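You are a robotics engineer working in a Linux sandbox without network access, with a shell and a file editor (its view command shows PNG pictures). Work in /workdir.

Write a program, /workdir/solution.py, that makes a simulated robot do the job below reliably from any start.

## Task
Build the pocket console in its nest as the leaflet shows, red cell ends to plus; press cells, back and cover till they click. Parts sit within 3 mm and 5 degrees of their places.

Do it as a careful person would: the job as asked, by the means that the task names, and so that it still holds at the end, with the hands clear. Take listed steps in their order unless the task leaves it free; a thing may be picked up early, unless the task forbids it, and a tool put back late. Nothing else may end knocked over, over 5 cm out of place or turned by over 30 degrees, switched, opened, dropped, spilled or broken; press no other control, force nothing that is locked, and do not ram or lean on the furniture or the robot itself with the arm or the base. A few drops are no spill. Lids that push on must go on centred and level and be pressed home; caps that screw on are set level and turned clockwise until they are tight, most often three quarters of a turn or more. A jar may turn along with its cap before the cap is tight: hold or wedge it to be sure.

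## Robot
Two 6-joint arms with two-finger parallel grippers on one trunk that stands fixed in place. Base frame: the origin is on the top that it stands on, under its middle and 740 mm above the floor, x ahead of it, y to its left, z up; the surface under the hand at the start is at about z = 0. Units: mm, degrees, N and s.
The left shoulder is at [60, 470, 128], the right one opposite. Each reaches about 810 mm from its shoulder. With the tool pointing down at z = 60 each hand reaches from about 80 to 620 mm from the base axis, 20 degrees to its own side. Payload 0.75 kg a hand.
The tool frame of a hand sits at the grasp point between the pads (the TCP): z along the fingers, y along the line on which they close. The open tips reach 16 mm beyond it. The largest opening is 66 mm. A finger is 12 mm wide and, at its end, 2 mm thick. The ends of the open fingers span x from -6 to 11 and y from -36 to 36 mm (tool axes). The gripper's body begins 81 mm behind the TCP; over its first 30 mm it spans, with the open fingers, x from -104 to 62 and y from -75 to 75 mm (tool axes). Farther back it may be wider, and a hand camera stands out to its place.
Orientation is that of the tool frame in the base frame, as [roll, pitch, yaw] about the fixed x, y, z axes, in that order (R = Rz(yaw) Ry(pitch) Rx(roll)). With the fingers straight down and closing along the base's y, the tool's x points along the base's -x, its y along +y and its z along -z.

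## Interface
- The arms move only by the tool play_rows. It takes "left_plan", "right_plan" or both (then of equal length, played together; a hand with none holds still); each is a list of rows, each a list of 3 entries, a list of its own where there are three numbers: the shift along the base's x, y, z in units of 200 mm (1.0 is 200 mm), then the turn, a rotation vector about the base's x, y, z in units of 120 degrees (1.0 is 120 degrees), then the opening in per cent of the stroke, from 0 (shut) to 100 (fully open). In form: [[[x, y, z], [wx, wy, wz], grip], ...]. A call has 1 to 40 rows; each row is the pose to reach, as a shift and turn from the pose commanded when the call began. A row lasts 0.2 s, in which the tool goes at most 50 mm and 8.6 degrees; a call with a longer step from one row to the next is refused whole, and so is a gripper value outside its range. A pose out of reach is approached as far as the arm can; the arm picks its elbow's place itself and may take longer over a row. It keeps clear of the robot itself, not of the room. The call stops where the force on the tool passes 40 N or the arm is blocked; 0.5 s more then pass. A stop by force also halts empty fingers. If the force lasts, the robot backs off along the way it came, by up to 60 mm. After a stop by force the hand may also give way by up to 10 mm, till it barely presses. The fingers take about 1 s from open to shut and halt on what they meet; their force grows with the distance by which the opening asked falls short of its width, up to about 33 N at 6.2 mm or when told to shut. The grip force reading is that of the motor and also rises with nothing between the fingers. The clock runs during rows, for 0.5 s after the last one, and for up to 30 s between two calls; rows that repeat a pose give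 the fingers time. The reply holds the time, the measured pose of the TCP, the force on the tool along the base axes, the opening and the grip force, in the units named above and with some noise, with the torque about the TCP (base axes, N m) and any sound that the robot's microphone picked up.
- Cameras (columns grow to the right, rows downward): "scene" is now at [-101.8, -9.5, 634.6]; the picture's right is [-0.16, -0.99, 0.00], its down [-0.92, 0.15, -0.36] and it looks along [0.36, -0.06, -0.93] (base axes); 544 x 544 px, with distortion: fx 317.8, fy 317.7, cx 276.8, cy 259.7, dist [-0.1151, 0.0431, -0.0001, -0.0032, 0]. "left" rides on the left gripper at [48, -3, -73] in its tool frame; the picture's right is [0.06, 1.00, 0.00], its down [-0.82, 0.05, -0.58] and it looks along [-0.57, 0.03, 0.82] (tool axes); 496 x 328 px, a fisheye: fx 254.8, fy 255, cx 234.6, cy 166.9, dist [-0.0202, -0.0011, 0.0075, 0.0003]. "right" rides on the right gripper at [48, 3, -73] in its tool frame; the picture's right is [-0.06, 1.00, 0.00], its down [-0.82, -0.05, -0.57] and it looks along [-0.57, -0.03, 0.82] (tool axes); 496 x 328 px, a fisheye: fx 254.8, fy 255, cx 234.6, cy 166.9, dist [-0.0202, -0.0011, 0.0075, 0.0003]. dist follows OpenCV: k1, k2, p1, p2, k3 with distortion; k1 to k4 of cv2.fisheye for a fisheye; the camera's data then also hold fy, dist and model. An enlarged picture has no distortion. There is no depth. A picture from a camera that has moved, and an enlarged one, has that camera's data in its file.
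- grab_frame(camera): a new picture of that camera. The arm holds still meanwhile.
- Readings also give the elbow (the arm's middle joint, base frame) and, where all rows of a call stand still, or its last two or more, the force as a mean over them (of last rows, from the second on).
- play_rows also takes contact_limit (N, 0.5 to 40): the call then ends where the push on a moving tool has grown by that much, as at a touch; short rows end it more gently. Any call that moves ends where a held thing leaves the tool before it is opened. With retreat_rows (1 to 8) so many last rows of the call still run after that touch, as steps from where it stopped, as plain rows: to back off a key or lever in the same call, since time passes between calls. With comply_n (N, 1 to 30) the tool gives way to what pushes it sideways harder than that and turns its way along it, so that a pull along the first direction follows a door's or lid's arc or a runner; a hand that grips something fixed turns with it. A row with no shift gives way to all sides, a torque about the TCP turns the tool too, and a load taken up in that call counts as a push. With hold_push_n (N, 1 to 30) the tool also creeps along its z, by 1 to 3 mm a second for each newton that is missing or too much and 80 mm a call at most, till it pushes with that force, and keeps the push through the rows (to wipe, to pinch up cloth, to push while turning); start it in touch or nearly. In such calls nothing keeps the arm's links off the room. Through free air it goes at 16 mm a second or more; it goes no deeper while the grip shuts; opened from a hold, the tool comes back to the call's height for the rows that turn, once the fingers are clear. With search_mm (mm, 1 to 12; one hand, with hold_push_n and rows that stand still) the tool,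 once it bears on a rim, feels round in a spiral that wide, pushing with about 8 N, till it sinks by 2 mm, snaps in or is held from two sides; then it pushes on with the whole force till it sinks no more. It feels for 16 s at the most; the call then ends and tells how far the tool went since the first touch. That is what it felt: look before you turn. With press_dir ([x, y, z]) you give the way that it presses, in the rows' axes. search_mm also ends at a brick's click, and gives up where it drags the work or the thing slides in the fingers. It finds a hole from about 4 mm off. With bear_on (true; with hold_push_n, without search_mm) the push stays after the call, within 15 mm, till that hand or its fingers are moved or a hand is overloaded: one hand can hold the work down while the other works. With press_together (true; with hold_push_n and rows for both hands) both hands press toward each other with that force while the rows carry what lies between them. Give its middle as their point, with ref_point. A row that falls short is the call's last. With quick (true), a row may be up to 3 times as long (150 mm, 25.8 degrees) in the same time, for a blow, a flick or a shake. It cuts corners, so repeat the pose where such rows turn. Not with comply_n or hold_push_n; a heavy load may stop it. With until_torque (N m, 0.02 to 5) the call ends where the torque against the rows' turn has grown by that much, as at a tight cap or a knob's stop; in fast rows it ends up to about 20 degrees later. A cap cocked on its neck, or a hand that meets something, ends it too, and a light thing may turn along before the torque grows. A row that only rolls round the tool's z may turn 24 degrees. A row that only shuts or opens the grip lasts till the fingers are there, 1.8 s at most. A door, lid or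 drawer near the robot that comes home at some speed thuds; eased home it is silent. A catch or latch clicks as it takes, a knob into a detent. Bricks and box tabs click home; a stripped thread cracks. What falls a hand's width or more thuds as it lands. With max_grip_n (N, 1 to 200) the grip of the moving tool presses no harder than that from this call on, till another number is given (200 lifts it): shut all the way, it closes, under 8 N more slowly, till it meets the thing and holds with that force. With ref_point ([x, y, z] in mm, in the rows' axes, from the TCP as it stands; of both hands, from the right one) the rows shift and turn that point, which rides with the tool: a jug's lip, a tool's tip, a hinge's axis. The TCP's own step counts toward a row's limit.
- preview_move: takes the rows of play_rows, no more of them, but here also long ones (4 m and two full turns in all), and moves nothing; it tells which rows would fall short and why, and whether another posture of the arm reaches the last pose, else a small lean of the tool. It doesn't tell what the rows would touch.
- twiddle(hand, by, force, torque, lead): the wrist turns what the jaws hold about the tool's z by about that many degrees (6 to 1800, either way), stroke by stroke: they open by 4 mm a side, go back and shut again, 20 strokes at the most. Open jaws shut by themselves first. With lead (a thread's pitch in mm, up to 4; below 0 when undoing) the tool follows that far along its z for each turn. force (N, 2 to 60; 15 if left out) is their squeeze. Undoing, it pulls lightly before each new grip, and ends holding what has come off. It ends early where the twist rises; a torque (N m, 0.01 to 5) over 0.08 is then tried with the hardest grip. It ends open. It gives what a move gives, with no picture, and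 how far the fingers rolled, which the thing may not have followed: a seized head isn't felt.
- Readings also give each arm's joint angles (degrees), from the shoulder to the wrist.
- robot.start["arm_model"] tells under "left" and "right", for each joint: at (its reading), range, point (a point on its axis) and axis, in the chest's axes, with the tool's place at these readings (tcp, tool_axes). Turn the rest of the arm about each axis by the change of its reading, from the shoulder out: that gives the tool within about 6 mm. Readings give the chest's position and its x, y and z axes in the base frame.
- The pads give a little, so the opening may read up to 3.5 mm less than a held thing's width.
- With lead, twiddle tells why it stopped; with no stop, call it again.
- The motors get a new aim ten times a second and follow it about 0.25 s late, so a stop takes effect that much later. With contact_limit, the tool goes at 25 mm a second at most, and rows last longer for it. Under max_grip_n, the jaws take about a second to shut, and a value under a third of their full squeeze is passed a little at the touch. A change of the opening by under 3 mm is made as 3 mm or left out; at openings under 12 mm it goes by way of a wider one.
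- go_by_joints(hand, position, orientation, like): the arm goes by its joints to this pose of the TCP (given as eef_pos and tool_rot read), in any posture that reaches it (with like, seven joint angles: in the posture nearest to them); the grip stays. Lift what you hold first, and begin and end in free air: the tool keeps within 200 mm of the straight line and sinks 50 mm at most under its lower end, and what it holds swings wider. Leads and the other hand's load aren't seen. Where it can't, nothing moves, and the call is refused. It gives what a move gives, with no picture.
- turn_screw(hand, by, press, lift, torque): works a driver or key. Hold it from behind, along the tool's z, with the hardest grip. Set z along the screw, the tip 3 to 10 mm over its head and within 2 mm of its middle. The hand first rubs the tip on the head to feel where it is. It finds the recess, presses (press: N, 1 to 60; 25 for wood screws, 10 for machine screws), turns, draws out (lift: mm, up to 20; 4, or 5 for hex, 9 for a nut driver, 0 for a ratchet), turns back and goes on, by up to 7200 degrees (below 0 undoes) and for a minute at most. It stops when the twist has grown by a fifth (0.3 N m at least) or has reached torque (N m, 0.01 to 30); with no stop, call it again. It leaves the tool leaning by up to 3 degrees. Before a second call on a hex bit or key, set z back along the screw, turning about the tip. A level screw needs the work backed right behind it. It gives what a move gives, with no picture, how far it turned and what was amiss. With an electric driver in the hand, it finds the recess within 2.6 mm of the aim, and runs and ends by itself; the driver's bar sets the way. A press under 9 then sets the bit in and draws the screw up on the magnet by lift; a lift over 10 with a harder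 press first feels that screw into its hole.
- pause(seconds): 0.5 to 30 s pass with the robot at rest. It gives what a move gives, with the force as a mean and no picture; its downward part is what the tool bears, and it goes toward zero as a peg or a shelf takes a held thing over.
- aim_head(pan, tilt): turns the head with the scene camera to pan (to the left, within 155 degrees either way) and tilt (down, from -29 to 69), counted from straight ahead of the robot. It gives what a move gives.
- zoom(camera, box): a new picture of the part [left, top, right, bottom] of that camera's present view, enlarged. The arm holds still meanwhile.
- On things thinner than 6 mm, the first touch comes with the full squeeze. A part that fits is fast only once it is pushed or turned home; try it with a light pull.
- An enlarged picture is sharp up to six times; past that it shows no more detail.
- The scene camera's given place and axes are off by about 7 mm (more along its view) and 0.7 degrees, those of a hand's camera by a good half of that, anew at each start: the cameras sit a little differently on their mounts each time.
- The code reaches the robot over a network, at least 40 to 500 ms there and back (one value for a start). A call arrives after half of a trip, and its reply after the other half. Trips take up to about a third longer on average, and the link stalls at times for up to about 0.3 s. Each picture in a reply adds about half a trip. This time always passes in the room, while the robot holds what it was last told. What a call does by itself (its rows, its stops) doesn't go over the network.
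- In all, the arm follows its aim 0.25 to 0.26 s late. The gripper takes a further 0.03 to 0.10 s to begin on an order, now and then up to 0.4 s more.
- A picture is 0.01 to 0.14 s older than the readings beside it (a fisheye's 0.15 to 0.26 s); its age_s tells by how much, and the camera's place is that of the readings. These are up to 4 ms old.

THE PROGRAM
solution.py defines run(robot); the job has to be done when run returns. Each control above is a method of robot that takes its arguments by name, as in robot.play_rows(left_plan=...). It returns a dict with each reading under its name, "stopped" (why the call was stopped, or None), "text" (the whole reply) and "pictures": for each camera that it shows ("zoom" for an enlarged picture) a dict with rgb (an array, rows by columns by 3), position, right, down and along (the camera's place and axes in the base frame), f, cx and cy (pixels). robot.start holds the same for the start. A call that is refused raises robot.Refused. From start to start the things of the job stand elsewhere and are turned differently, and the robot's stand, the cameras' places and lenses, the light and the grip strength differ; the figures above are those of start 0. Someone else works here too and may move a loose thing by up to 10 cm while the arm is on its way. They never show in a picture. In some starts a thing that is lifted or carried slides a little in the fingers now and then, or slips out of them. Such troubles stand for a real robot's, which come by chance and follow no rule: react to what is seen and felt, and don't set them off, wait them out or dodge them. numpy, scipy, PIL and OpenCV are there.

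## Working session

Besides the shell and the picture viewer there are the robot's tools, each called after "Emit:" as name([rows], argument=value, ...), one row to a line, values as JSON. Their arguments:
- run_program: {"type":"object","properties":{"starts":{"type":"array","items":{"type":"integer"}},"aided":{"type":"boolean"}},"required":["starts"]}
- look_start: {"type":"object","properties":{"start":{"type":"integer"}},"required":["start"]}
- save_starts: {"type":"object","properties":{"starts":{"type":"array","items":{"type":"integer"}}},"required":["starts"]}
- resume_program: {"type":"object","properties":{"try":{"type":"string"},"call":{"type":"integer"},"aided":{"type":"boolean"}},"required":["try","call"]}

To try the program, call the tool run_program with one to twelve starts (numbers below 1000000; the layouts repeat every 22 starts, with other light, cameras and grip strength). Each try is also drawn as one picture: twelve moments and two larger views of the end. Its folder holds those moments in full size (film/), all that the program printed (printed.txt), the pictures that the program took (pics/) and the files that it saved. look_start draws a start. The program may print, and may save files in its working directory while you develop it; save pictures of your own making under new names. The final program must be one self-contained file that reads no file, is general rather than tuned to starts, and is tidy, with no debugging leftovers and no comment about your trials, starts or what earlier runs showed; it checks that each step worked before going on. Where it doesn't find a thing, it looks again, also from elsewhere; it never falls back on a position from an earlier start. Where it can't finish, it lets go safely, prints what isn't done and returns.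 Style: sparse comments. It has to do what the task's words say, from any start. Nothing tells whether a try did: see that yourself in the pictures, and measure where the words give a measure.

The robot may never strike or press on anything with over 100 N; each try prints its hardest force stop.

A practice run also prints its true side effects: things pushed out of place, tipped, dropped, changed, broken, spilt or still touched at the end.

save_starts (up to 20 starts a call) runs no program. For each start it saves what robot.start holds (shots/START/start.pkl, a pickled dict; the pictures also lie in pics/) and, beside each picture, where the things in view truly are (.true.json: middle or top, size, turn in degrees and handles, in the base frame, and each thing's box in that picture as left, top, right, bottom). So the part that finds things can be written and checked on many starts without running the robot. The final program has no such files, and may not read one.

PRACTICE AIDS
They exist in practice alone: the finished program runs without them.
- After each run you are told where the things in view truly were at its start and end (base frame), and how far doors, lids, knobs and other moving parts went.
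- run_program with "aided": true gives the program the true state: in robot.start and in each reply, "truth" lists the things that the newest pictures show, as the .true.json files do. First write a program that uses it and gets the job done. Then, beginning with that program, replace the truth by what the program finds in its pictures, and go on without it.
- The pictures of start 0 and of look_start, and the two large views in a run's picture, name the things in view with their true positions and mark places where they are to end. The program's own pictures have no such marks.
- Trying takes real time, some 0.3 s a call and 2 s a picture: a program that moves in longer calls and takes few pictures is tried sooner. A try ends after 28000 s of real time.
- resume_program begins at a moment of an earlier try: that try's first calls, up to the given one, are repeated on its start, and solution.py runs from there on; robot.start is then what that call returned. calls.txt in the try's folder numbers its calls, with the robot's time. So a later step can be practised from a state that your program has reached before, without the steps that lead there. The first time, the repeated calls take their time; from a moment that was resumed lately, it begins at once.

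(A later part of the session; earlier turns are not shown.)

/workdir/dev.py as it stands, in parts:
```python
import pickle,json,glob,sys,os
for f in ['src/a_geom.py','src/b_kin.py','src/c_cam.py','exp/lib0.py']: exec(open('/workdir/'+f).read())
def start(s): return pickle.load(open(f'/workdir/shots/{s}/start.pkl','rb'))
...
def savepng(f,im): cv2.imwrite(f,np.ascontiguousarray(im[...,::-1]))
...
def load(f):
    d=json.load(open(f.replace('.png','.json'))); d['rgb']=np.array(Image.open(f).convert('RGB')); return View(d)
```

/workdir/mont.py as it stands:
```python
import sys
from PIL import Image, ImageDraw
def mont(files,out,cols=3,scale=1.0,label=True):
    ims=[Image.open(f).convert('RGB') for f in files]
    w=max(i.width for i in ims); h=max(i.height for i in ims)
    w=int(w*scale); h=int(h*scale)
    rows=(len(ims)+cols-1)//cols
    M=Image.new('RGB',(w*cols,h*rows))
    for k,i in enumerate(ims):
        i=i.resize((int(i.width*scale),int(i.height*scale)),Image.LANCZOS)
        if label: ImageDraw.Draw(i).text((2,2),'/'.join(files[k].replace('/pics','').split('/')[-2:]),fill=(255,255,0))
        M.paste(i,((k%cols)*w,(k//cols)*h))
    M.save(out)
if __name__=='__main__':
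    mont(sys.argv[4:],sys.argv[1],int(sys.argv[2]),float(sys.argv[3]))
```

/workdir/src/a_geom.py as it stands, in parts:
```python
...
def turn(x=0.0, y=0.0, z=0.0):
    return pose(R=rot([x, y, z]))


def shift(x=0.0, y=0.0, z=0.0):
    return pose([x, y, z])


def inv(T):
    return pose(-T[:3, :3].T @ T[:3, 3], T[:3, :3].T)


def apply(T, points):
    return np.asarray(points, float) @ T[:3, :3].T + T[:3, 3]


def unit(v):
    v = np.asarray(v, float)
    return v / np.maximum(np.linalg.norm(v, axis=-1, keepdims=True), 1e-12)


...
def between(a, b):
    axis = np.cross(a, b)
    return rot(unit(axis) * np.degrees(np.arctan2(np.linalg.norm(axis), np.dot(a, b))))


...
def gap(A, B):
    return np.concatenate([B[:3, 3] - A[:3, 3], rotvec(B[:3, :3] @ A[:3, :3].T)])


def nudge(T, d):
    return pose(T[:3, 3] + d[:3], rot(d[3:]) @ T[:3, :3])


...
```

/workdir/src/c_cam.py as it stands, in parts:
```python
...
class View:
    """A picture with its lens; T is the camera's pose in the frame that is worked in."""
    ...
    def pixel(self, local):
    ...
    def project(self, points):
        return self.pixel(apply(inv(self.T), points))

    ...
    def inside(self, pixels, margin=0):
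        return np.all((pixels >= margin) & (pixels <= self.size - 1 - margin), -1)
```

```bash
cd /workdir
cat > src/d_shape.py <<'EOF'


# ---------------------------------------------------------------- solid models

class Solid:
    """A convex body between two outlines with equally many corners, less any holes."""

    def __init__(self, low, high, colour=None, holes=(), traced=True):
        self.low, self.high = np.array(low, float), np.array(high, float)
        self.colour, self.holes, self.traced = colour, list(holes), traced
        corners = np.vstack([self.low, self.high])
        self.middle = corners.mean(0)
        self.radius = np.linalg.norm(corners - self.middle, axis=1).max()
        low2, high2 = np.roll(self.low, -1, 0), np.roll(self.high, -1, 0)
        caps = [np.cross(ring, np.roll(ring, -1, 0)).sum(0) for ring in (self.low, self.high)]
        normals = unit(np.vstack([np.cross(high2 - self.low, self.high - low2), caps]))
        on = np.vstack([(self.low + high2) / 2, self.low.mean(0), self.high.mean(0)])
        self.normals = normals * np.where(np.sum(normals * (on - self.middle), 1) < 0, -1, 1)[:, None]
        self.offsets = (corners @ self.normals.T).max(0)
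        n = len(self.low)
        side = self.normals[:n]
        self.edges = np.concatenate([
            np.stack([self.high, high2, side, np.tile(self.normals[-1], (n, 1))], 1),
            np.stack([self.low, low2, side, np.tile(self.normals[-2], (n, 1))], 1),
            np.stack([self.low, self.high, side, np.roll(side, 1, 0)], 1)])
        if np.linalg.norm(self.high.mean(0) - self.low.mean(0)) < 0.15:
            self.edges = self.edges[:n]

    def moved(self, T):
        return Solid(apply(T, self.low), apply(T, self.high), self.colour,
                     [h.moved(T) for h in self.holes], self.traced)

    def span(self, origin, rays):
        slope = rays @ self.normals.T
        t = (self.offsets - self.normals @ origin) / np.where(np.abs(slope) < 1e-9, 1e-9, slope)
        ins, outs = np.where(slope < -1e-9, t, -1e9), np.where(slope >= -1e-9, t, 1e9)
        return ins.max(1), outs.min(1), ins.argmax(1), outs.argmin(1)

    def hit(self, origin, rays):
        t, end, face, _ = self.span(origin, rays)
        normal = self.normals[face]
        spans = [(h, *h.span(origin, rays)) for h in self.holes]
        for hole, a, b, _, out in spans * min(len(spans), 2):
            through = (a <= t + 1e-2) & (b > t) & (b > a)
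            t = np.where(through, b, t)
            normal[through] = -hole.normals[out[through]]
        return np.where((t < end - 2e-2) & (t > 0), t, np.inf), normal

    def depth(self, points):
        """How far points lie inside (negative: at least that far outside)."""
        d = (self.offsets - points @ self.normals.T).min(-1)
        for hole in self.holes:
            d = np.minimum(d, -hole.depth(points))
        return d


def prism(outline, z0, z1, colour=None, top=None, **more):
    outline = np.asarray(outline, float)
    top = outline if top is None else np.asarray(top, float)
    return Solid(np.c_[outline, np.full(len(outline), z0)], np.c_[top, np.full(len(top), z1)], colour, **more)


def block(x0, x1, y0, y1, z0, z1, colour=None, **more):
    return prism([(x0, y0), (x1, y0), (x1, y1), (x0, y1)], z0, z1, colour, **more)


def slab(x, y, dx, dy, z0, z1, colour=None, **more):
    return block(x - dx / 2, x + dx / 2, y - dy / 2, y + dy / 2, z0, z1, colour, **more)


def circle(x, y, r, n=32):
    a = (np.arange(n) + 0.5) * 2 * np.pi / n
    return np.c_[np.cos(a), np.sin(a)] * r * (1 + 3.3 / n ** 2) + (x, y)


def disc(x, y, r, z0, z1, colour=None, r1=None, **more):
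    n = 32 if r > 4 else 20
    return prism(circle(x, y, r, n), z0, z1, colour, circle(x, y, r1 or r, n), **more)


class Shape:
    def __init__(self, solids):
        self.solids = solids
        self.middles = np.array([s.middle for s in solids])
        self.radii = np.array([s.radius for s in solids])
        traced = [(p, p is not s) for s in solids if s.traced for p in [s] + s.holes if p.traced]
        self.edges = np.concatenate([p.edges for p, _ in traced]) if traced else np.zeros((0, 4, 3))
        self.hollow = np.concatenate([np.full(len(p.edges), h) for p, h in traced] + [np.zeros(0, bool)])
        self.corners = np.vstack([np.vstack([s.low, s.high]) for s in solids])

    def depth(self, points):
        return np.max([s.depth(points) for s in self.solids], 0)


def cast(bodies, origin, rays):
    """Distance, shaded colour and body number of what each ray meets; bodies are (shape, pose)."""
    distance, colour, owner = np.full(len(rays), np.inf), np.full((len(rays), 3), np.nan), np.full(len(rays), -1)
    for number, (shape, T) in enumerate(bodies):
        o, d = apply(inv(T), origin), rays @ T[:3, :3]
        to = shape.middles - o
        near = np.sum(to ** 2, 1) - (d @ to.T) ** 2 < shape.radii ** 2
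        for k in np.flatnonzero(near.any(0)):
            solid, which = shape.solids[k], np.flatnonzero(near[:, k])
            t, normal = solid.hit(o, d[which])
            first = t < distance[which]
            which = which[first]
            distance[which], owner[which] = t[first], number
            light = 0.62 + 0.38 * (normal[first] @ T[2, :3])
            colour[which] = np.nan if solid.colour is None else np.outer(light, solid.colour)
    return distance, colour, owner


# ---------------------------------------------------------------- fitting models to edges

class Trace:
    """Points on a model's edges that a view should show, with the colour step expected across each."""

    def __init__(self, view, shape, T, others=(), count=500):
        self.view = view
        eye = view.T[:3, 3]
        a, b, n1, n2 = shape.edges.transpose(1, 0, 2)
        toward = apply(inv(T), eye) - (a + b) / 2
        f1, f2 = np.sum(n1 * toward, 1) > 0, np.sum(n2 * toward, 1) > 0
        sharp = np.sum(n1 * n2, 1) < 0.85
        usable = np.where(sharp, f1 | f2 | shape.hollow, (f1 != f2) & ~shape.hollow)
        reach = np.linalg.norm(np.cross(b - a, unit(toward)), axis=1) / np.linalg.norm(toward, axis=1)
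        ends = np.cumsum(reach * view.f[0] * usable)
        at = np.arange(1.0, ends[-1], max(2.5, ends[-1] / 12000))
        edge = np.searchsorted(ends, at)
        part = (ends[edge] - at) / (ends - np.r_[0, ends[:-1]])[edge]
        points = a[edge] + (b - a)[edge] * part[:, None]
        local = apply(inv(view.T) @ T, points)
        keep = np.flatnonzero(view.inside(view.pixel(local), 4) & (local[:, 2] > 15))
        if len(keep) > 2 * count:
            keep = keep[np.linspace(0, len(keep) - 1, 2 * count).astype(int)]
        self.edge, self.part, self.points = edge[keep], part[keep], points[keep]
        self.tangents = unit(b - a)[self.edge]
        self.step, self.weight = np.zeros((len(keep), 3)), np.ones(len(keep))
        if not len(keep):
            return
        px, normal = self.place(T)
        world = apply(T, self.points)
        rays = np.vstack([unit(world - eye), view.rays(px + 1.2 * normal), view.rays(px - 1.2 * normal)])
        distance, colour, owner = cast([(shape, T), *others], eye, rays)
        distance, colour, owner = distance.reshape(3, -1), colour.reshape(3, -1, 3), owner.reshape(3, -1)
        own = np.linalg.norm(world - eye, axis=1)
        step = colour[1] - colour[2]
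        size = np.linalg.norm(step, axis=1)
        drop = np.abs(np.minimum(distance[1], 1e4) - np.minimum(distance[2], 1e4)) > 1.5 + 6 * own / view.f[0]
        touches = (np.abs(distance[1:] - own) < 0.6 + 5 * own / view.f[0]) & (owner[1:] == 0)
        covered = ((distance[1:] < own - 1.0) & (owner[1:] > 0)).any(0)
        plain = size < 12
        self.step = np.nan_to_num(unit(step)) * ~plain[:, None]
        self.weight = np.where(plain, 0.4, np.clip(np.nan_to_num(size, nan=70) / 70, 0.5, 1.0))
        self.select((distance[0] > own - 0.35) & touches.any(0) & ~covered & (~plain | drop))

    def select(self, keep):
        for name in ("edge", "part", "points", "tangents", "step", "weight"):
            setattr(self, name, getattr(self, name)[keep])

    def place(self, T):
        M = inv(self.view.T) @ T
        px = self.view.pixel(apply(M, self.points))
        along = unit(self.view.pixel(apply(M, self.points + 0.1 * self.tangents)) - px)
        return px, np.c_[-along[:, 1], along[:, 0]]

    def response(self, px, normal, offsets):
        """The strength of the expected edge at offsets (points, n, 2) from each point."""
        at = (px[:, None] + offsets).astype(np.float32)
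        gx, gy = (cv2.remap(g, at, None, cv2.INTER_LINEAR) for g in gradients(self.view))
        g = gx * normal[:, None, :1] + gy * normal[:, None, 1:]
        size = np.linalg.norm(g, axis=2)
        aligned = size / (np.sqrt(np.sum(gx ** 2 + gy ** 2, 2)) + 0.3)
        signed = np.einsum("pnc,pc->pn", g, self.step)
        signed = np.maximum(signed, 0) ** 2 / (size + 1e-6)
        return np.where(self.step.any(1)[:, None], signed, 0.7 * size) * aligned ** 2

    def match(self, T, reach):
        """Finds the edge across each point, within reach pixels."""
        px, normal = self.place(T)
        s = np.arange(-np.ceil(reach) - 1, np.ceil(reach) + 1.5)
        r = self.response(px, normal, s[None, :, None] * normal[:, None])
        peak = (r[:, 1:-1] >= r[:, :-2]) & (r[:, 1:-1] > r[:, 2:])
        k = 1 + np.argmax(peak * np.sqrt(r[:, 1:-1]) * np.exp(-0.7 * (s[1:-1] / reach) ** 2), 1)
        i = np.arange(len(k))
        before, here, after = r[i, k - 1], r[i, k], r[i, k + 1]
        off = s[k] + np.clip(0.5 * (after - before) / np.maximum(2 * here - before - after, 1e-6), -0.5, 0.5)
        self.normal, self.found = normal, px + off[:, None] * normal
        self.strength = np.clip((here - 0.8) / 2.0, 0, 1) * peak[i, k - 1]
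        return off

    def misses(self, T):
        return np.sum((self.view.project(apply(T, self.points)) - self.found) * self.normal, 1)


def gradients(view):
    if not hasattr(view, "gradients"):
        smooth = cv2.GaussianBlur(view.rgb.astype(np.float32), (0, 0), 0.9)
        view.gradients = [cv2.Sobel(smooth, -1, 1 - k, k) / 8 for k in (0, 1)]
    return view.gradients


def scale(view, point):
    """Pixels per millimetre at a point."""
    return view.f[0] / np.linalg.norm(point - view.T[:3, 3])


class Fit:
    """A pose with the share of the model's edges that agree, and how well each direction is known."""

    def __init__(self, T, score=0.0, count=0, information=None, centre=None):
        self.T, self.score, self.count, self.information, self.centre = T, score, count, information, centre


def fit(views, shape, T, others=(), reach=2.0, spread=(5, 5, 5, 5, 5, 5), prior=None, count=500, centre=None):
    """Moves a model onto the edges in the views. spread: how far (mm, degrees) it may be from prior.

    others are the bodies round it, or a function that gives them for a view.
    """
    prior = T if prior is None else prior
    middle = shape.corners.mean(0) if centre is None else centre
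    around = others if callable(others) else lambda view: others
    to_middle, stiffness = shift(*middle), np.diag(1.0 / np.square(spread))
    traces, traced_at, H = [], None, stiffness
    size = np.linalg.norm(shape.corners - middle, axis=1).max()
    for turn_number in range(12):
        moved = np.inf if traced_at is None else np.abs(gap(traced_at, T) * np.repeat([1, size / 57], 3)).max()
        if moved > 0.8 or (turn_number == 6 and moved > 0.2):
            traces = [Trace(v, shape, T, around(v), count) for v in views]
            traces, traced_at = [t for t in traces if len(t.points) > 5], T
        if not traces:
            return Fit(T)
        spans = [max(reach * scale(t.view, apply(T, t.points.mean(0))), 2.5) for t in traces]
        for trace, span in zip(traces, spans):
            trace.match(T, span)
        slopes = []
        for trace in traces:
            base = trace.misses(T)
            slopes.append(np.array([trace.misses(nudge(T @ to_middle, d) @ inv(to_middle)) - base
                                    for d in 0.01 * np.eye(6)]).T / 0.01)
        misses, d = [t.misses(T) for t in traces], np.zeros(6)
        off = gap(prior @ to_middle, T @ to_middle)
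        for soft in (1.0, 0.5, 0.3, 0.3):
            H, g = stiffness.copy(), stiffness @ off
            for trace, span, J, miss in zip(traces, spans, slopes, misses):
                w = trace.weight * trace.strength / (1 + ((miss + J @ d) / (soft * span)) ** 2) ** 2
                w = w * min(1.0, 150 / len(w)) / max(1.0, span / 5) ** 2
                H += J.T @ (J * w[:, None])
                g += J.T @ (w * miss)
            d = -np.linalg.solve(H, g)
        T = nudge(T @ to_middle, d) @ inv(to_middle)
        if max(spans) <= 2.5 and np.abs(d).max() < 0.03:
            break
        reach *= 0.6
    agree = total = 0.0
    for trace in traces:
        close = np.abs(trace.match(T, 2.5)) < max(1.2, 0.18 * scale(trace.view, apply(T, middle)))
        agree += np.sum(trace.weight * trace.strength * close)
        total += trace.weight.sum()
    return Fit(T, agree / total, total, H, apply(T, middle))


def slide(view, shape, T, others=(), reach=15.0, turns=(0,), count=200):
    """Tries a model at shifts across the view, and turned about the upright; gives the best pose and its merit."""
    trace, best = Trace(view, shape, T, others, count), (T, 0.0)
    if len(trace.points) < 6:
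        return best
    middle = apply(T, trace.points.mean(0))
    span = reach * scale(view, middle)
    grid = np.linspace(-span, span, 2 * int(np.clip(span / 2.0, 2, 14)) + 1)
    pitch = grid[1] - grid[0]
    offsets = np.stack(np.meshgrid(grid, grid), -1).reshape(1, -1, 2)
    coarse = View.__new__(View)
    coarse.__dict__ = dict(view.__dict__)
    if pitch > 2.2:
        smooth = cv2.GaussianBlur(view.rgb.astype(np.float32), (0, 0), 0.45 * pitch)
        coarse.gradients = [cv2.Sobel(smooth, -1, 1 - k, k) / 8 * pitch / 2 for k in (0, 1)]
    trace.view = coarse
    for angle in turns:
        turned = shift(*middle) @ turn(z=angle) @ shift(*-middle) @ T
        r = trace.response(*trace.place(turned), offsets)
        merit = trace.weight @ (r / (r + 5.0)) / trace.weight.sum()
        k = np.argmax(merit)
        if merit[k] > best[1]:
            at = view.project(middle)
            eye, swing = view.T[:3, 3], between(*view.rays([at, at + offsets[0, k]]))
            best = shift(*(eye + swing @ (middle - eye) - middle)) @ turned, merit[k]
    return best
EOF
sed -i "s#'src/c_cam.py',#'src/c_cam.py','src/d_shape.py',#" dev.py
cat >> dev.py <<'EOF'
def ortho(v,T,z,xr,yr,s=10,grid=5,vert=None):
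    """picture of plane z of frame T; up=+x, left=+y"""
    xs=xr[1]-np.arange(int((xr[1]-xr[0])*s))/s; ys=yr[1]-np.arange(int((yr[1]-yr[0])*s))/s
    X,Y=np.meshgrid(xs,ys,indexing='ij'); P=np.stack([X,Y,np.full_like(X,z)],-1)
    px=v.project(apply(T,P)).astype(np.float32); im=cv2.remap(v.rgb,px,None,cv2.INTER_CUBIC)
    if grid:
        o=im.copy()
        for x in np.arange(np.ceil(xr[0]/grid)*grid,xr[1],grid):
            r=int(round((xr[1]-x)*s)); cv2.line(o,(0,r),(o.shape[1],r),(255,255,255))
        for y in np.arange(np.ceil(yr[0]/grid)*grid,yr[1],grid):
            r=int(round((yr[1]-y)*s)); cv2.line(o,(r,0),(r,o.shape[0]),(255,255,255))
        im=cv2.addWeighted(im,.75,o,.25,0)
        for x in np.arange(np.ceil(xr[0]/grid)*grid,xr[1],grid): cv2.putText(im,f'{x:g}',(0,int((xr[1]-x)*s)+4),0,.38,(255,255,0))
        for y in np.arange(np.ceil(yr[0]/grid)*grid,yr[1],grid): cv2.putText(im,f'{y:g}',(int((yr[1]-y)*s)-8,10),0,.38,(255,255,0))
    return im
def overlay(v,bodies,others=(),k=1,count=1500,gain=1.0,match=True,im=None):
    if im is None: im=cv2.resize(np.clip(255*(v.rgb/255.)**(1/gain),0,255).astype(np.uint8),None,fx=k,fy=k,interpolation=cv2.INTER_CUBIC)
    for i,(sh,T) in enumerate(bodies):
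        if not len(sh.edges): continue
        t=Trace(v,sh,T,[b for j,b in enumerate(bodies) if j!=i]+list(others),count)
        if not len(t.points): continue
        off=t.match(T,2.5); px,_=t.place(T)
        for p,o,s in zip(px,off,t.strength):
            q=(p+.5)*k-.5; cv2.circle(im,(int(q[0]*8),int(q[1]*8)),5,(255,255,0) if (abs(o)<1.2 and s>.3) else (255,0,0),-1,cv2.LINE_AA,3)
    return im
def grid_im(ims,cols):
    h=max(i.shape[0] for i in ims);w=max(i.shape[1] for i in ims); rows=-(-len(ims)//cols); M=np.zeros((h*rows,w*cols,3),np.uint8)
    for k,i in enumerate(ims): M[k//cols*h:k//cols*h+i.shape[0],k%cols*w:k%cols*w+i.shape[1]]=i
    return M
def label(im,t): cv2.putText(im,t,(3,im.shape[0]-6),0,.45,(255,255,255),1,cv2.LINE_AA); return im
EOF
python3 - <<'EOF'
from dev import *
v=load('runs/003_start0/pics/011_zoom.png')
savepng('v/a.png',ortho(v,shift(170,-30,0),22,(-60,60),(-105,105),s=7,grid=10))
EOF
```

```text
(no output)
```

View /workdir/v/a.png

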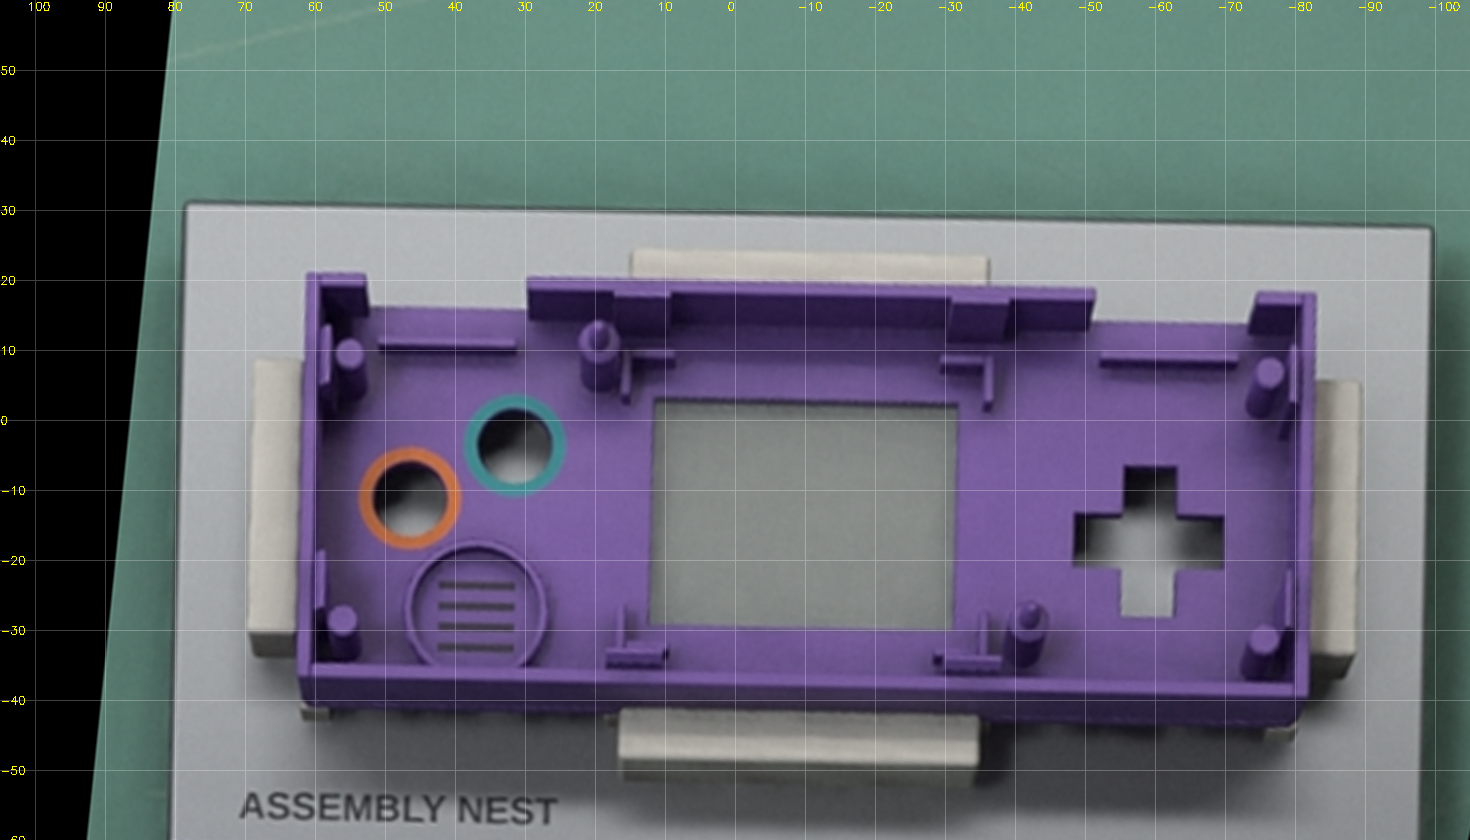

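```bash
cd /workdir; cat > ba.py <<'EOF'
from dev import *
from types import SimpleNamespace as NS
PURPLE,MAT,TAN,STEEL,IVORY=(140,95,195),(120,165,148),(205,192,168),(170,174,184),(215,212,202)
ORANGE,TEAL,BLACK,SILVER,RUBBER=(235,125,55),(55,165,175),(42,42,46),(185,188,195),(200,203,210)
GROUND=Shape([block(-400,900,-900,900,-5,0,MAT,traced=False)])
def bundle(views,build,P,poses,fixed=(),others=lambda i:[(GROUND,np.eye(4))],reaches=(1.0,.6,.4,.3,.25),pose_sd=(5,5,5,3,3,3),sd=1.5,count=900,shared=False,quiet=False):
    """poses[i]: model pose in view i's frame; refines P (dict) and poses"""
    names=[k for k in P if k not in fixed]; P0=dict(P); n=len(names); m=1 if shared else len(views); poses0=list(poses)
    for reach in reaches:
        sh=build(NS(**P)); dE=[]
        for k in names:
            Q=dict(P); Q[k]+=.01; dE.append((build(NS(**Q)).edges[:,:2]-sh.edges[:,:2])/.01)
        dE=np.array(dE); Js=[];rs=[];ws=[];ss=[]
        for i,v in enumerate(views):
            T=poses[i]; t=Trace(v,sh,T,others(i),count)
            if len(t.points)<10: continue
            span=max(2.5,reach*scale(v,T[:3,3])); t.match(T,span); r=t.misses(T); J=np.zeros((len(r),n+6*m)); pts=t.points.copy()
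            for k in range(n):
                e=dE[k][t.edge]; d=e[:,0]+(e[:,1]-e[:,0])*t.part[:,None]
                if d.any(): t.points=pts+.01*d; J[:,k]=(t.misses(T)-r)/.01
            t.points=pts
            for k in range(6): J[:,n+6*(0 if shared else i)+k]=(t.misses(nudge(T,.01*np.eye(6)[k]))-r)/.01
            Js.append(J);rs.append(r);ws.append(t.weight*t.strength);ss.append(np.full(len(r),span))
        J,r,w,s=np.vstack(Js),np.concatenate(rs),np.concatenate(ws),np.concatenate(ss)
        K=np.r_[np.full(n,1/sd**2),np.tile(1/np.square(pose_sd),m)]*4; off=np.r_[[P[k]-P0[k] for k in names],np.concatenate([gap(poses0[i],poses[i]) for i in range(m)])]; d=np.zeros(len(K))
        for soft in (1,.6,.4,.3,.3):
            ww=w/(1+((r+J@d)/(soft*s))**2)**2; H=J.T@(J*ww[:,None])+np.diag(K); d=-np.linalg.solve(H,J.T@(ww*r)+K*off)
        for k,x in zip(names,d): P[k]+=x
        for i in range(len(views)): j=0 if shared else i; poses[i]=nudge(poses[i],d[n+6*j:n+6*j+6])
    sig=np.sqrt(np.diag(np.linalg.inv(H)))
    if not quiet:
        print('inliers',round(float(np.mean(np.abs(r+J@d)[w>.1]<1)),2),'strong',round(float(np.mean(w>.1)),2))
        print(', '.join(f'{k}={P[k]:.2f}'+('' if x<.08 else f'(±{x:.2f})') for k,x in zip(names,sig)))
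    return P,poses
EOF
cat > m_face.py <<'EOF'
from ba import *
P=dict(fz=22.,wz=31.,wx=29,wy=72,wt=2,n0=41,n1=63.5,winx=16.5,winy=22,winz=20.6,tx=10,ty=42,ox=2,oy=57.5,hr=5.4,rr=7.5,sx=-15,sy=48,sri=9.6,sro=10.6,sz=24.5,
 cx=-3.5,cy=-50.5,cl=11,cw=3.9,px=21,py=66.5,pr=2,pz=33,ax=21.5,ay=29.5,bx=-21,by=-32.5,qr=2.7,qz=33,kr=1.7,kz=35.5,k1=.6,k2=37.4,
 lx=20.6,ly=25.6,lt=1.2,lx0=15,ly0=19.5,lz=25,rx0=22,rx1=23.2,ry0=42,ry1=62,rz=26,tbx0=25.4,tbx1=26.6,tby0=20,tby1=28,tbz=37,tcx0=12,tcx1=20,tcy0=68.4,tcy1=69.6,
 gx0=-20,gp=3,gw=1,gl=5.5,nx=47,ny=92,nz=14,clx0=29.3,clx1=35.3,cly=25,clz=26,cey0=72.3,cey1=78.3,cex=20)
def face(p):
    holes=[slab(0,0,2*p.winx,2*p.winy,p.winz,p.fz),disc(p.tx,p.ty,p.hr,20,p.fz+.02),disc(p.ox,p.oy,p.hr,20,p.fz+.02),
      slab(p.cx,p.cy,2*p.cl,2*p.cw,20,p.fz),slab(p.cx,p.cy,2*p.cw,2*p.cl,20,p.fz)]
    S=[slab(0,0,2*p.wx,2*p.wy,20,p.fz,PURPLE,holes=holes),slab(0,0,2*p.winx,2*p.winy,p.winz-.1,p.winz+.03,(160,168,162),traced=False)]
    for x,y,c in((p.tx,p.ty,TEAL),(p.ox,p.oy,ORANGE)): S.append(disc(x,y,p.rr,p.fz-.03,p.fz+.04,c,holes=[disc(x,y,p.hr,20,p.fz+1,traced=False)]))
    S+=[block(-p.wx,-p.wx+p.wt,-p.wy,p.wy,p.fz,p.wz,PURPLE),block(p.wx-p.wt,p.wx,-p.n0,p.n0,p.fz,p.wz,PURPLE)]
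    S.append(disc(p.sx,p.sy,p.sro,p.fz,p.sz,PURPLE,holes=[disc(p.sx,p.sy,p.sri,p.fz,p.sz)]))
    for i in range(4): S.append(slab(p.gx0+i*p.gp,p.sy,p.gw,2*p.gl,p.fz-.03,p.fz+.04,(65,62,70)))
    for x,y in((p.ax,p.ay),(p.bx,p.by)): S+=[disc(x,y,p.qr,p.fz,p.qz,PURPLE),disc(x,y,p.kr,p.qz,p.kz,PURPLE),disc(x,y,p.kr,p.kz,p.k2,PURPLE,r1=p.k1)]
    for b in(-1,1):
        S+=[block(-p.wx+p.wt,p.wx,b*(p.wy-p.wt),b*p.wy,p.fz,p.wz,PURPLE),block(p.wx-p.wt,p.wx,b*p.n1,b*(p.wy-p.wt),p.fz,p.wz,PURPLE),block(p.rx0,p.rx1,b*p.ry0,b*p.ry1,p.fz,p.rz,PURPLE)]
        S+=[block(b*p.clx0,b*p.clx1,-p.cly,p.cly,p.nz,p.clz,IVORY),block(-p.cex,p.cex,b*p.cey0,b*p.cey1,p.nz,p.clz,IVORY)]
        for a in(-1,1):
            S+=[disc(a*p.px,b*p.py,p.pr,p.fz,p.pz,PURPLE),block(a*p.lx,a*(p.lx+p.lt),b*p.ly0,b*p.ly,p.fz,p.lz,PURPLE),block(a*p.lx0,a*p.lx,b*p.ly,b*(p.ly+p.lt),p.fz,p.lz,PURPLE),
              block(a*p.tbx0,a*p.tbx1,b*p.tby0,b*p.tby1,p.fz,p.tbz,PURPLE),block(a*p.tcx0,a*p.tcx1,b*p.tcy0,b*p.tcy1,p.fz,p.tbz,PURPLE)]
    S.append(slab(0,0,2*p.nx,2*p.ny,0,p.nz,STEEL))
    return Shape(S)
if __name__=='__main__':
    import time
    sh=face(NS(**P)); G=[(GROUND,np.eye(4))]; ims=[]
    for f in ['003_start0/pics/011_zoom','006_start0/pics/005_right','006_start0/pics/011_right','006_start0/pics/017_right','006_start0/pics/023_right','006_start0/pics/028_right','006_start0/pics/035_right']:
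        v=load(f'runs/{f}.png'); t0=time.time()
        T,m=slide(v,sh,shift(170,-30,0),G,25,(-4,-2,0,2,4)); t1=time.time()
        F=fit([v],sh,T,G,reach=4,spread=(15,15,15,5,5,5)); print(f,round(m,2),round(F.score,2),gap(shift(170,-30,0),F.T),round(t1-t0,2),round(time.time()-t1,2))
        ims.append(overlay(v,[(sh,F.T)],G))
    savepng('v/a.png',grid_im(ims[:6],3))
EOF
python3 m_face.py
```

```text
003_start0/pics/011_zoom 0.52 0.51 [ -8.16 -10.36 -12.03  -0.13  -0.24  -1.09] 0.13 0.06
006_start0/pics/005_right 0.5 0.63 [ 3.07 -9.94 -2.35 -1.52  0.18  1.88] 0.1 0.04
006_start0/pics/011_right 0.44 0.54 [  8.92 -11.69  -1.74  -2.61   0.13   0.74] 0.09 0.04
006_start0/pics/017_right 0.53 0.6 [  5.8  -10.29  -4.22  -2.44   0.08   1.11] 0.09 0.07
006_start0/pics/023_right 0.43 0.62 [  5.01 -12.13  -0.24  -2.63   0.55   0.78] 0.08 0.04
006_start0/pics/028_right 0.42 0.52 [  3.05 -10.87   0.25  -2.01   0.59   1.5 ] 0.09 0.04
006_start0/pics/035_right 0.41 0.57 [  8.46 -11.74  -0.12  -3.27   0.15   0.4 ] 0.09 0.11
```

View /workdir/v/a.png

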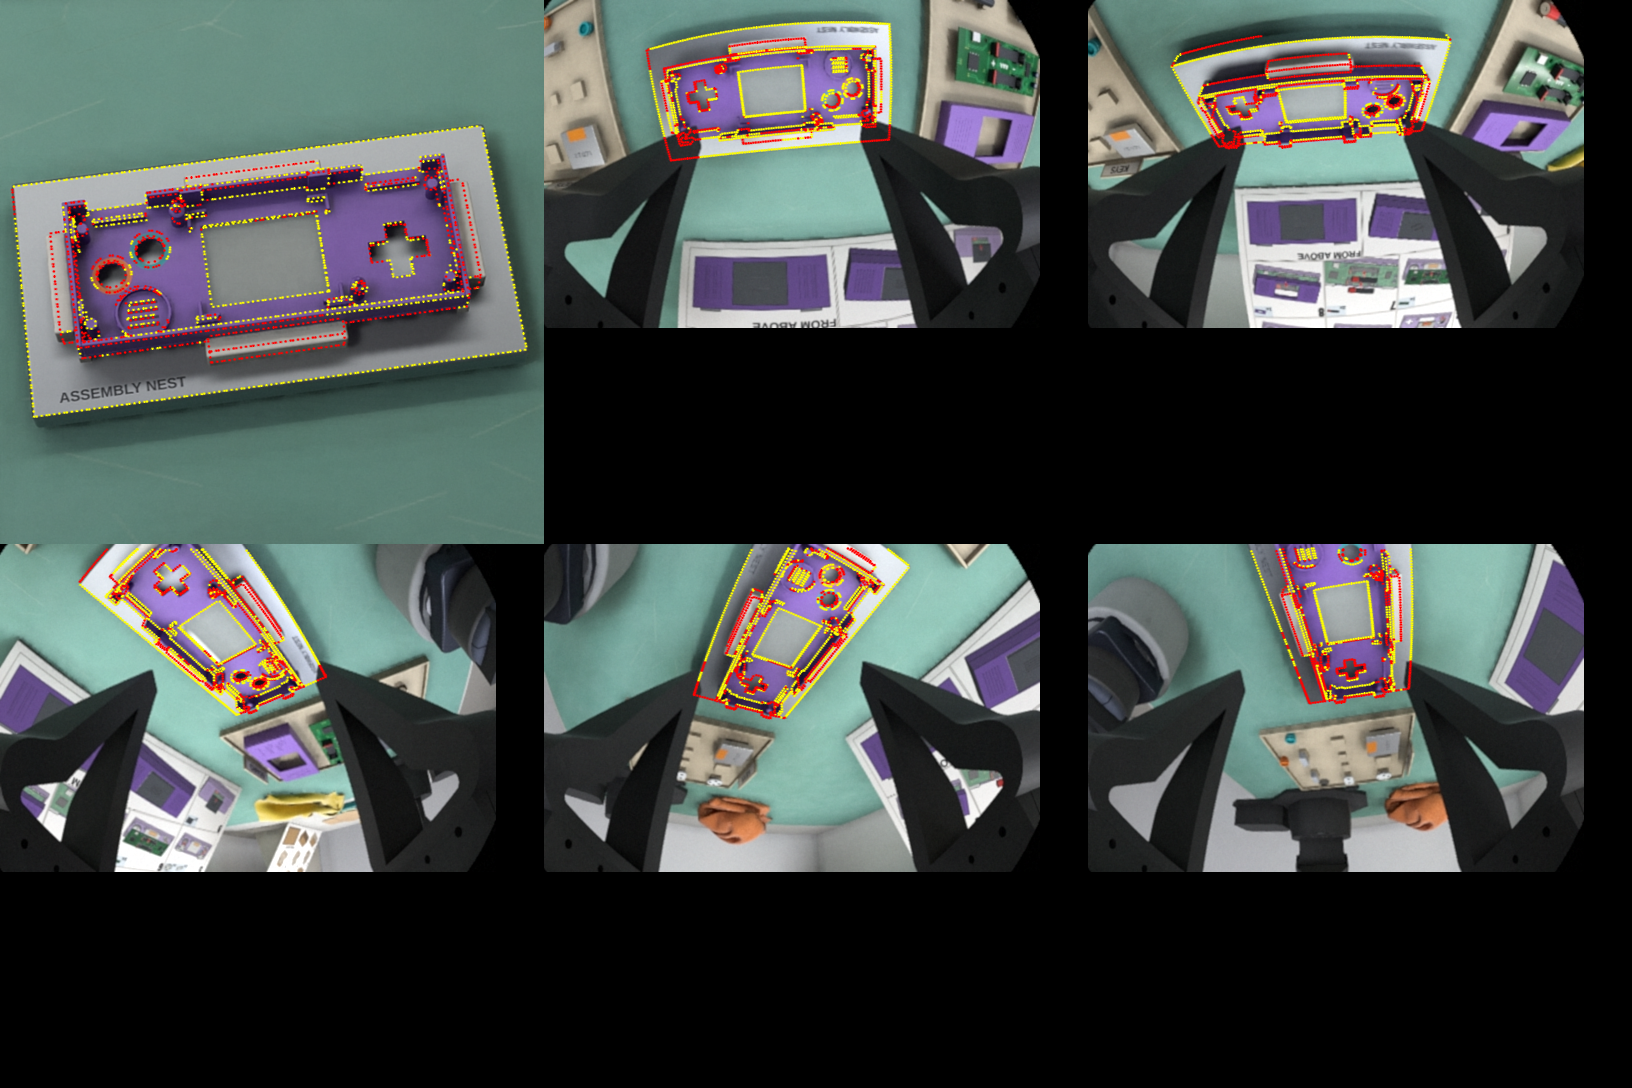

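```bash
cd /workdir; cat > m_face2.py <<'EOF'
from m_face import *
P.update(clx0=30,clx1=36.5,cey0=73,cey1=79.5,clz=26)
sh=face(NS(**P)); G=[(GROUND,np.eye(4))]; views=[];poses=[]
for f in sorted(glob.glob('runs/006_start0/pics/0[0-3]*.png'))[3:]:
    v=load(f)
    if 'right' in f:
        T,m=slide(v,sh,shift(170,-30,0),G,25,(-4,-2,0,2,4)); T=fit([v],sh,T,G,reach=4,spread=(15,15,15,5,5,5)).T
        views.append(v);poses.append(T)
    else:
        views.append(v);poses.append(fit([v],sh,T,G,reach=1.5,spread=(.5,.5,.5,.3,.3,.3)).T)
P,poses=bundle(views,face,P,poses,fixed=['wx','wy','fz'],reaches=(1.5,1.5,1,1,.8,.6,.4,.3,.25,.25),pose_sd=(1,1,1,.5,.5,.5))
pickle.dump((P,poses),open('face.pkl','wb'))
sh=face(NS(**P))
savepng('v/a.png',grid_im([overlay(views[i],[(sh,poses[i])],G,count=500) for i in (1,3,5,7,11,13)],3))
EOF
python3 m_face2.py
```

```text
Traceback (most recent call last):
  File "/workdir/m_face2.py", line 11, in <module>
    P,poses=bundle(views,face,P,poses,fixed=['wx','wy','fz'],reaches=(1.5,1.5,1,1,.8,.6,.4,.3,.25,.25),pose_sd=(1,1,1,.5,.5,.5))
            ~~~~~~^^^^^^^^^^^^^^^^^^^^^^^^^^^^^^^^^^^^^^^^^^^^^^^^^^^^^^^^^^^^^^^^^^^^^^^^^^^^^^^^^^^^^^^^^^^^^^^^^^^^^^^^^^^^^^
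  File "/workdir/ba.py", line 12, in bundle
    Q=dict(P); Q[k]+=.01; dE.append((build(NS(**Q)).edges[:,:2]-sh.edges[:,:2])/.01)
                                     ~~~~~~~~~~~~~~~~~~~~~~~~~~^~~~~~~~~~~~~~~
ValueError: operands could not be broadcast together with shapes (1460,2,3) (1380,2,3) 
```

View /workdir/v/a.png

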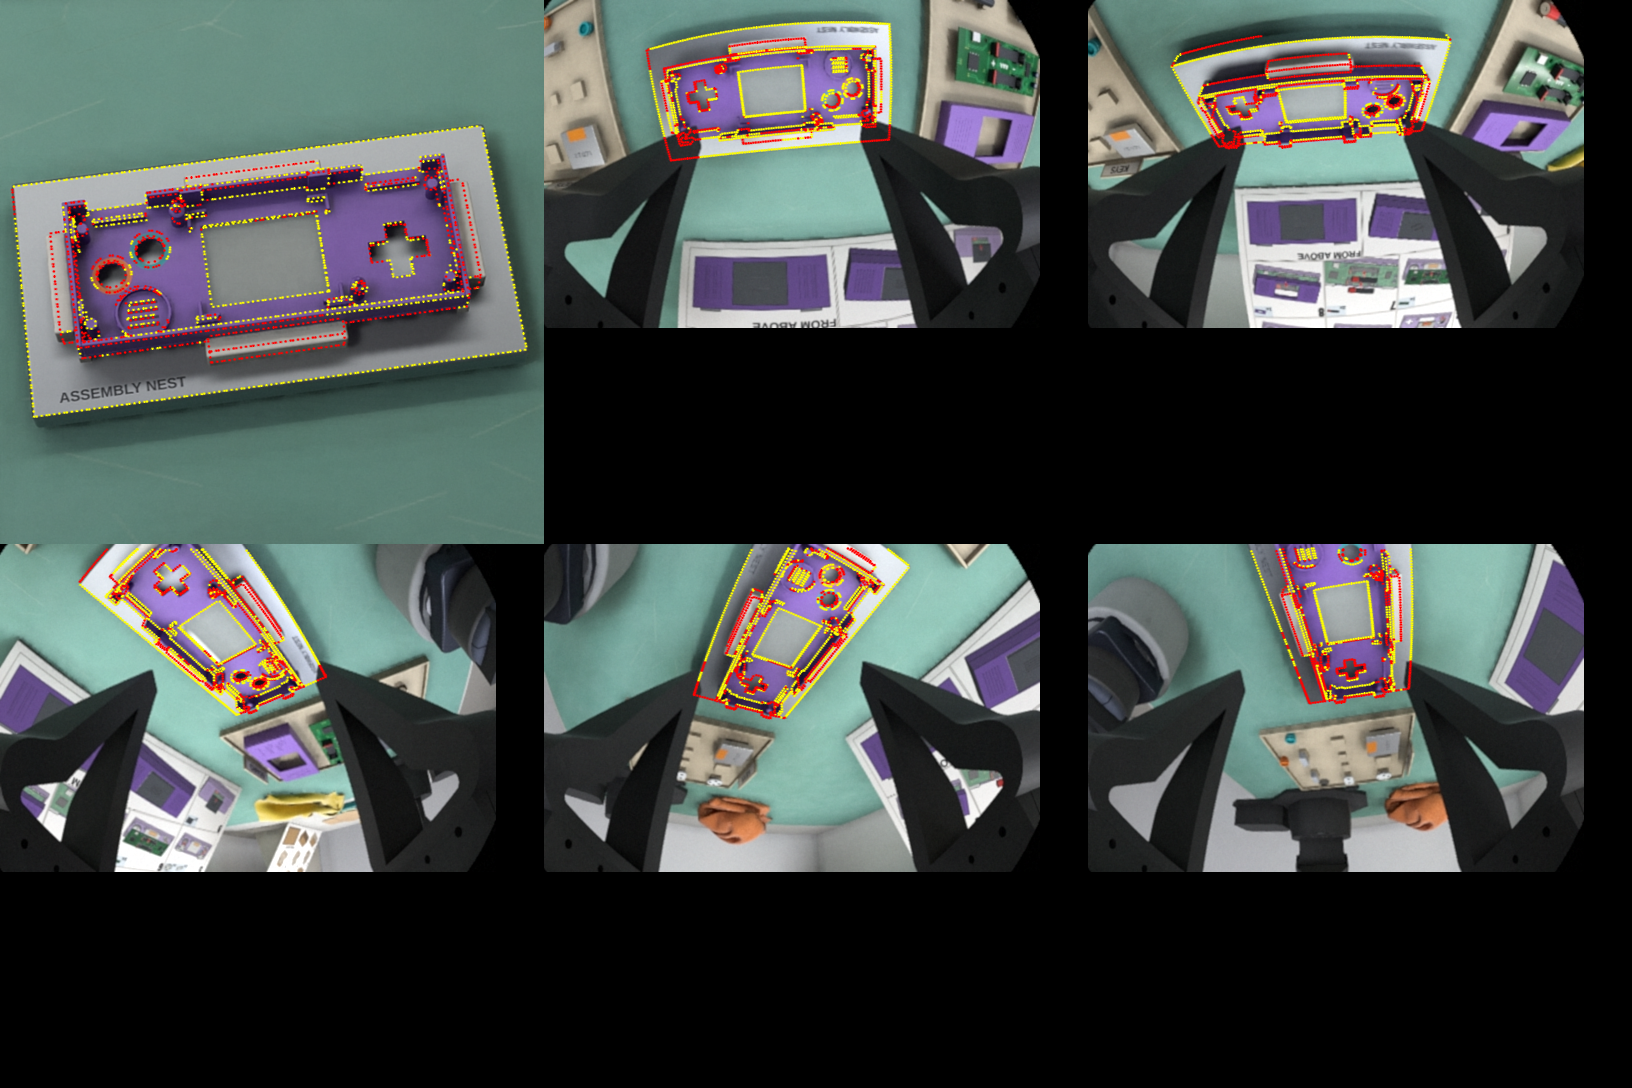

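```bash
cd /workdir; rm -f v/a.png; python3 - <<'EOF'
s=open('ba.py').read()
s=s.replace("dE.append((build(NS(**Q)).edges[:,:2]-sh.edges[:,:2])/.01)","e=build(NS(**Q)).edges; dE.append((e[:,:2]-sh.edges[:,:2])/.01 if e.shape==sh.edges.shape else 0*sh.edges[:,:2])")
open('ba.py','w').write(s)
EOF
python3 m_face2.py
```

```text
inliers 0.77 strong 0.82
wz=31.79, wt=1.83, n0=40.53, n1=63.67, winx=16.57, winy=22.06, winz=19.93, tx=9.05, ty=42.08, ox=1.05, oy=57.12, hr=5.50, rr=7.36, sx=-16.02, sy=47.07, sri=9.32, sro=10.21, sz=24.43, cx=-3.02, cy=-50.08, cl=10.96, cw=3.96, px=21.05, py=65.73, pr=2.13, pz=32.13, ax=19.58, ay=30.04, bx=-20.58, by=-32.65, qr=2.89, qz=32.05, kr=1.43, kz=35.50(±0.75), k1=0.60(±0.75), k2=37.40(±0.75), lx=20.52, ly=25.54, lt=1.22, lx0=15.14, ly0=19.09, lz=25.70, rx0=21.91, rx1=21.92, ry0=41.83, ry1=62.22(±0.08), rz=25.29, tbx0=25.17, tbx1=26.91, tby0=19.99, tby1=28.03, tbz=34.42, tcx0=12.06, tcx1=20.03, tcy0=68.23, tcy1=70.02, gx0=-20.53, gp=3.01, gw=1.14, gl=5.55, nx=47.02, ny=91.19, nz=14.51, clx0=29.97, clx1=36.93, cly=25.78, clz=24.52, cey0=73.16, cey1=79.98, cex=19.72
```

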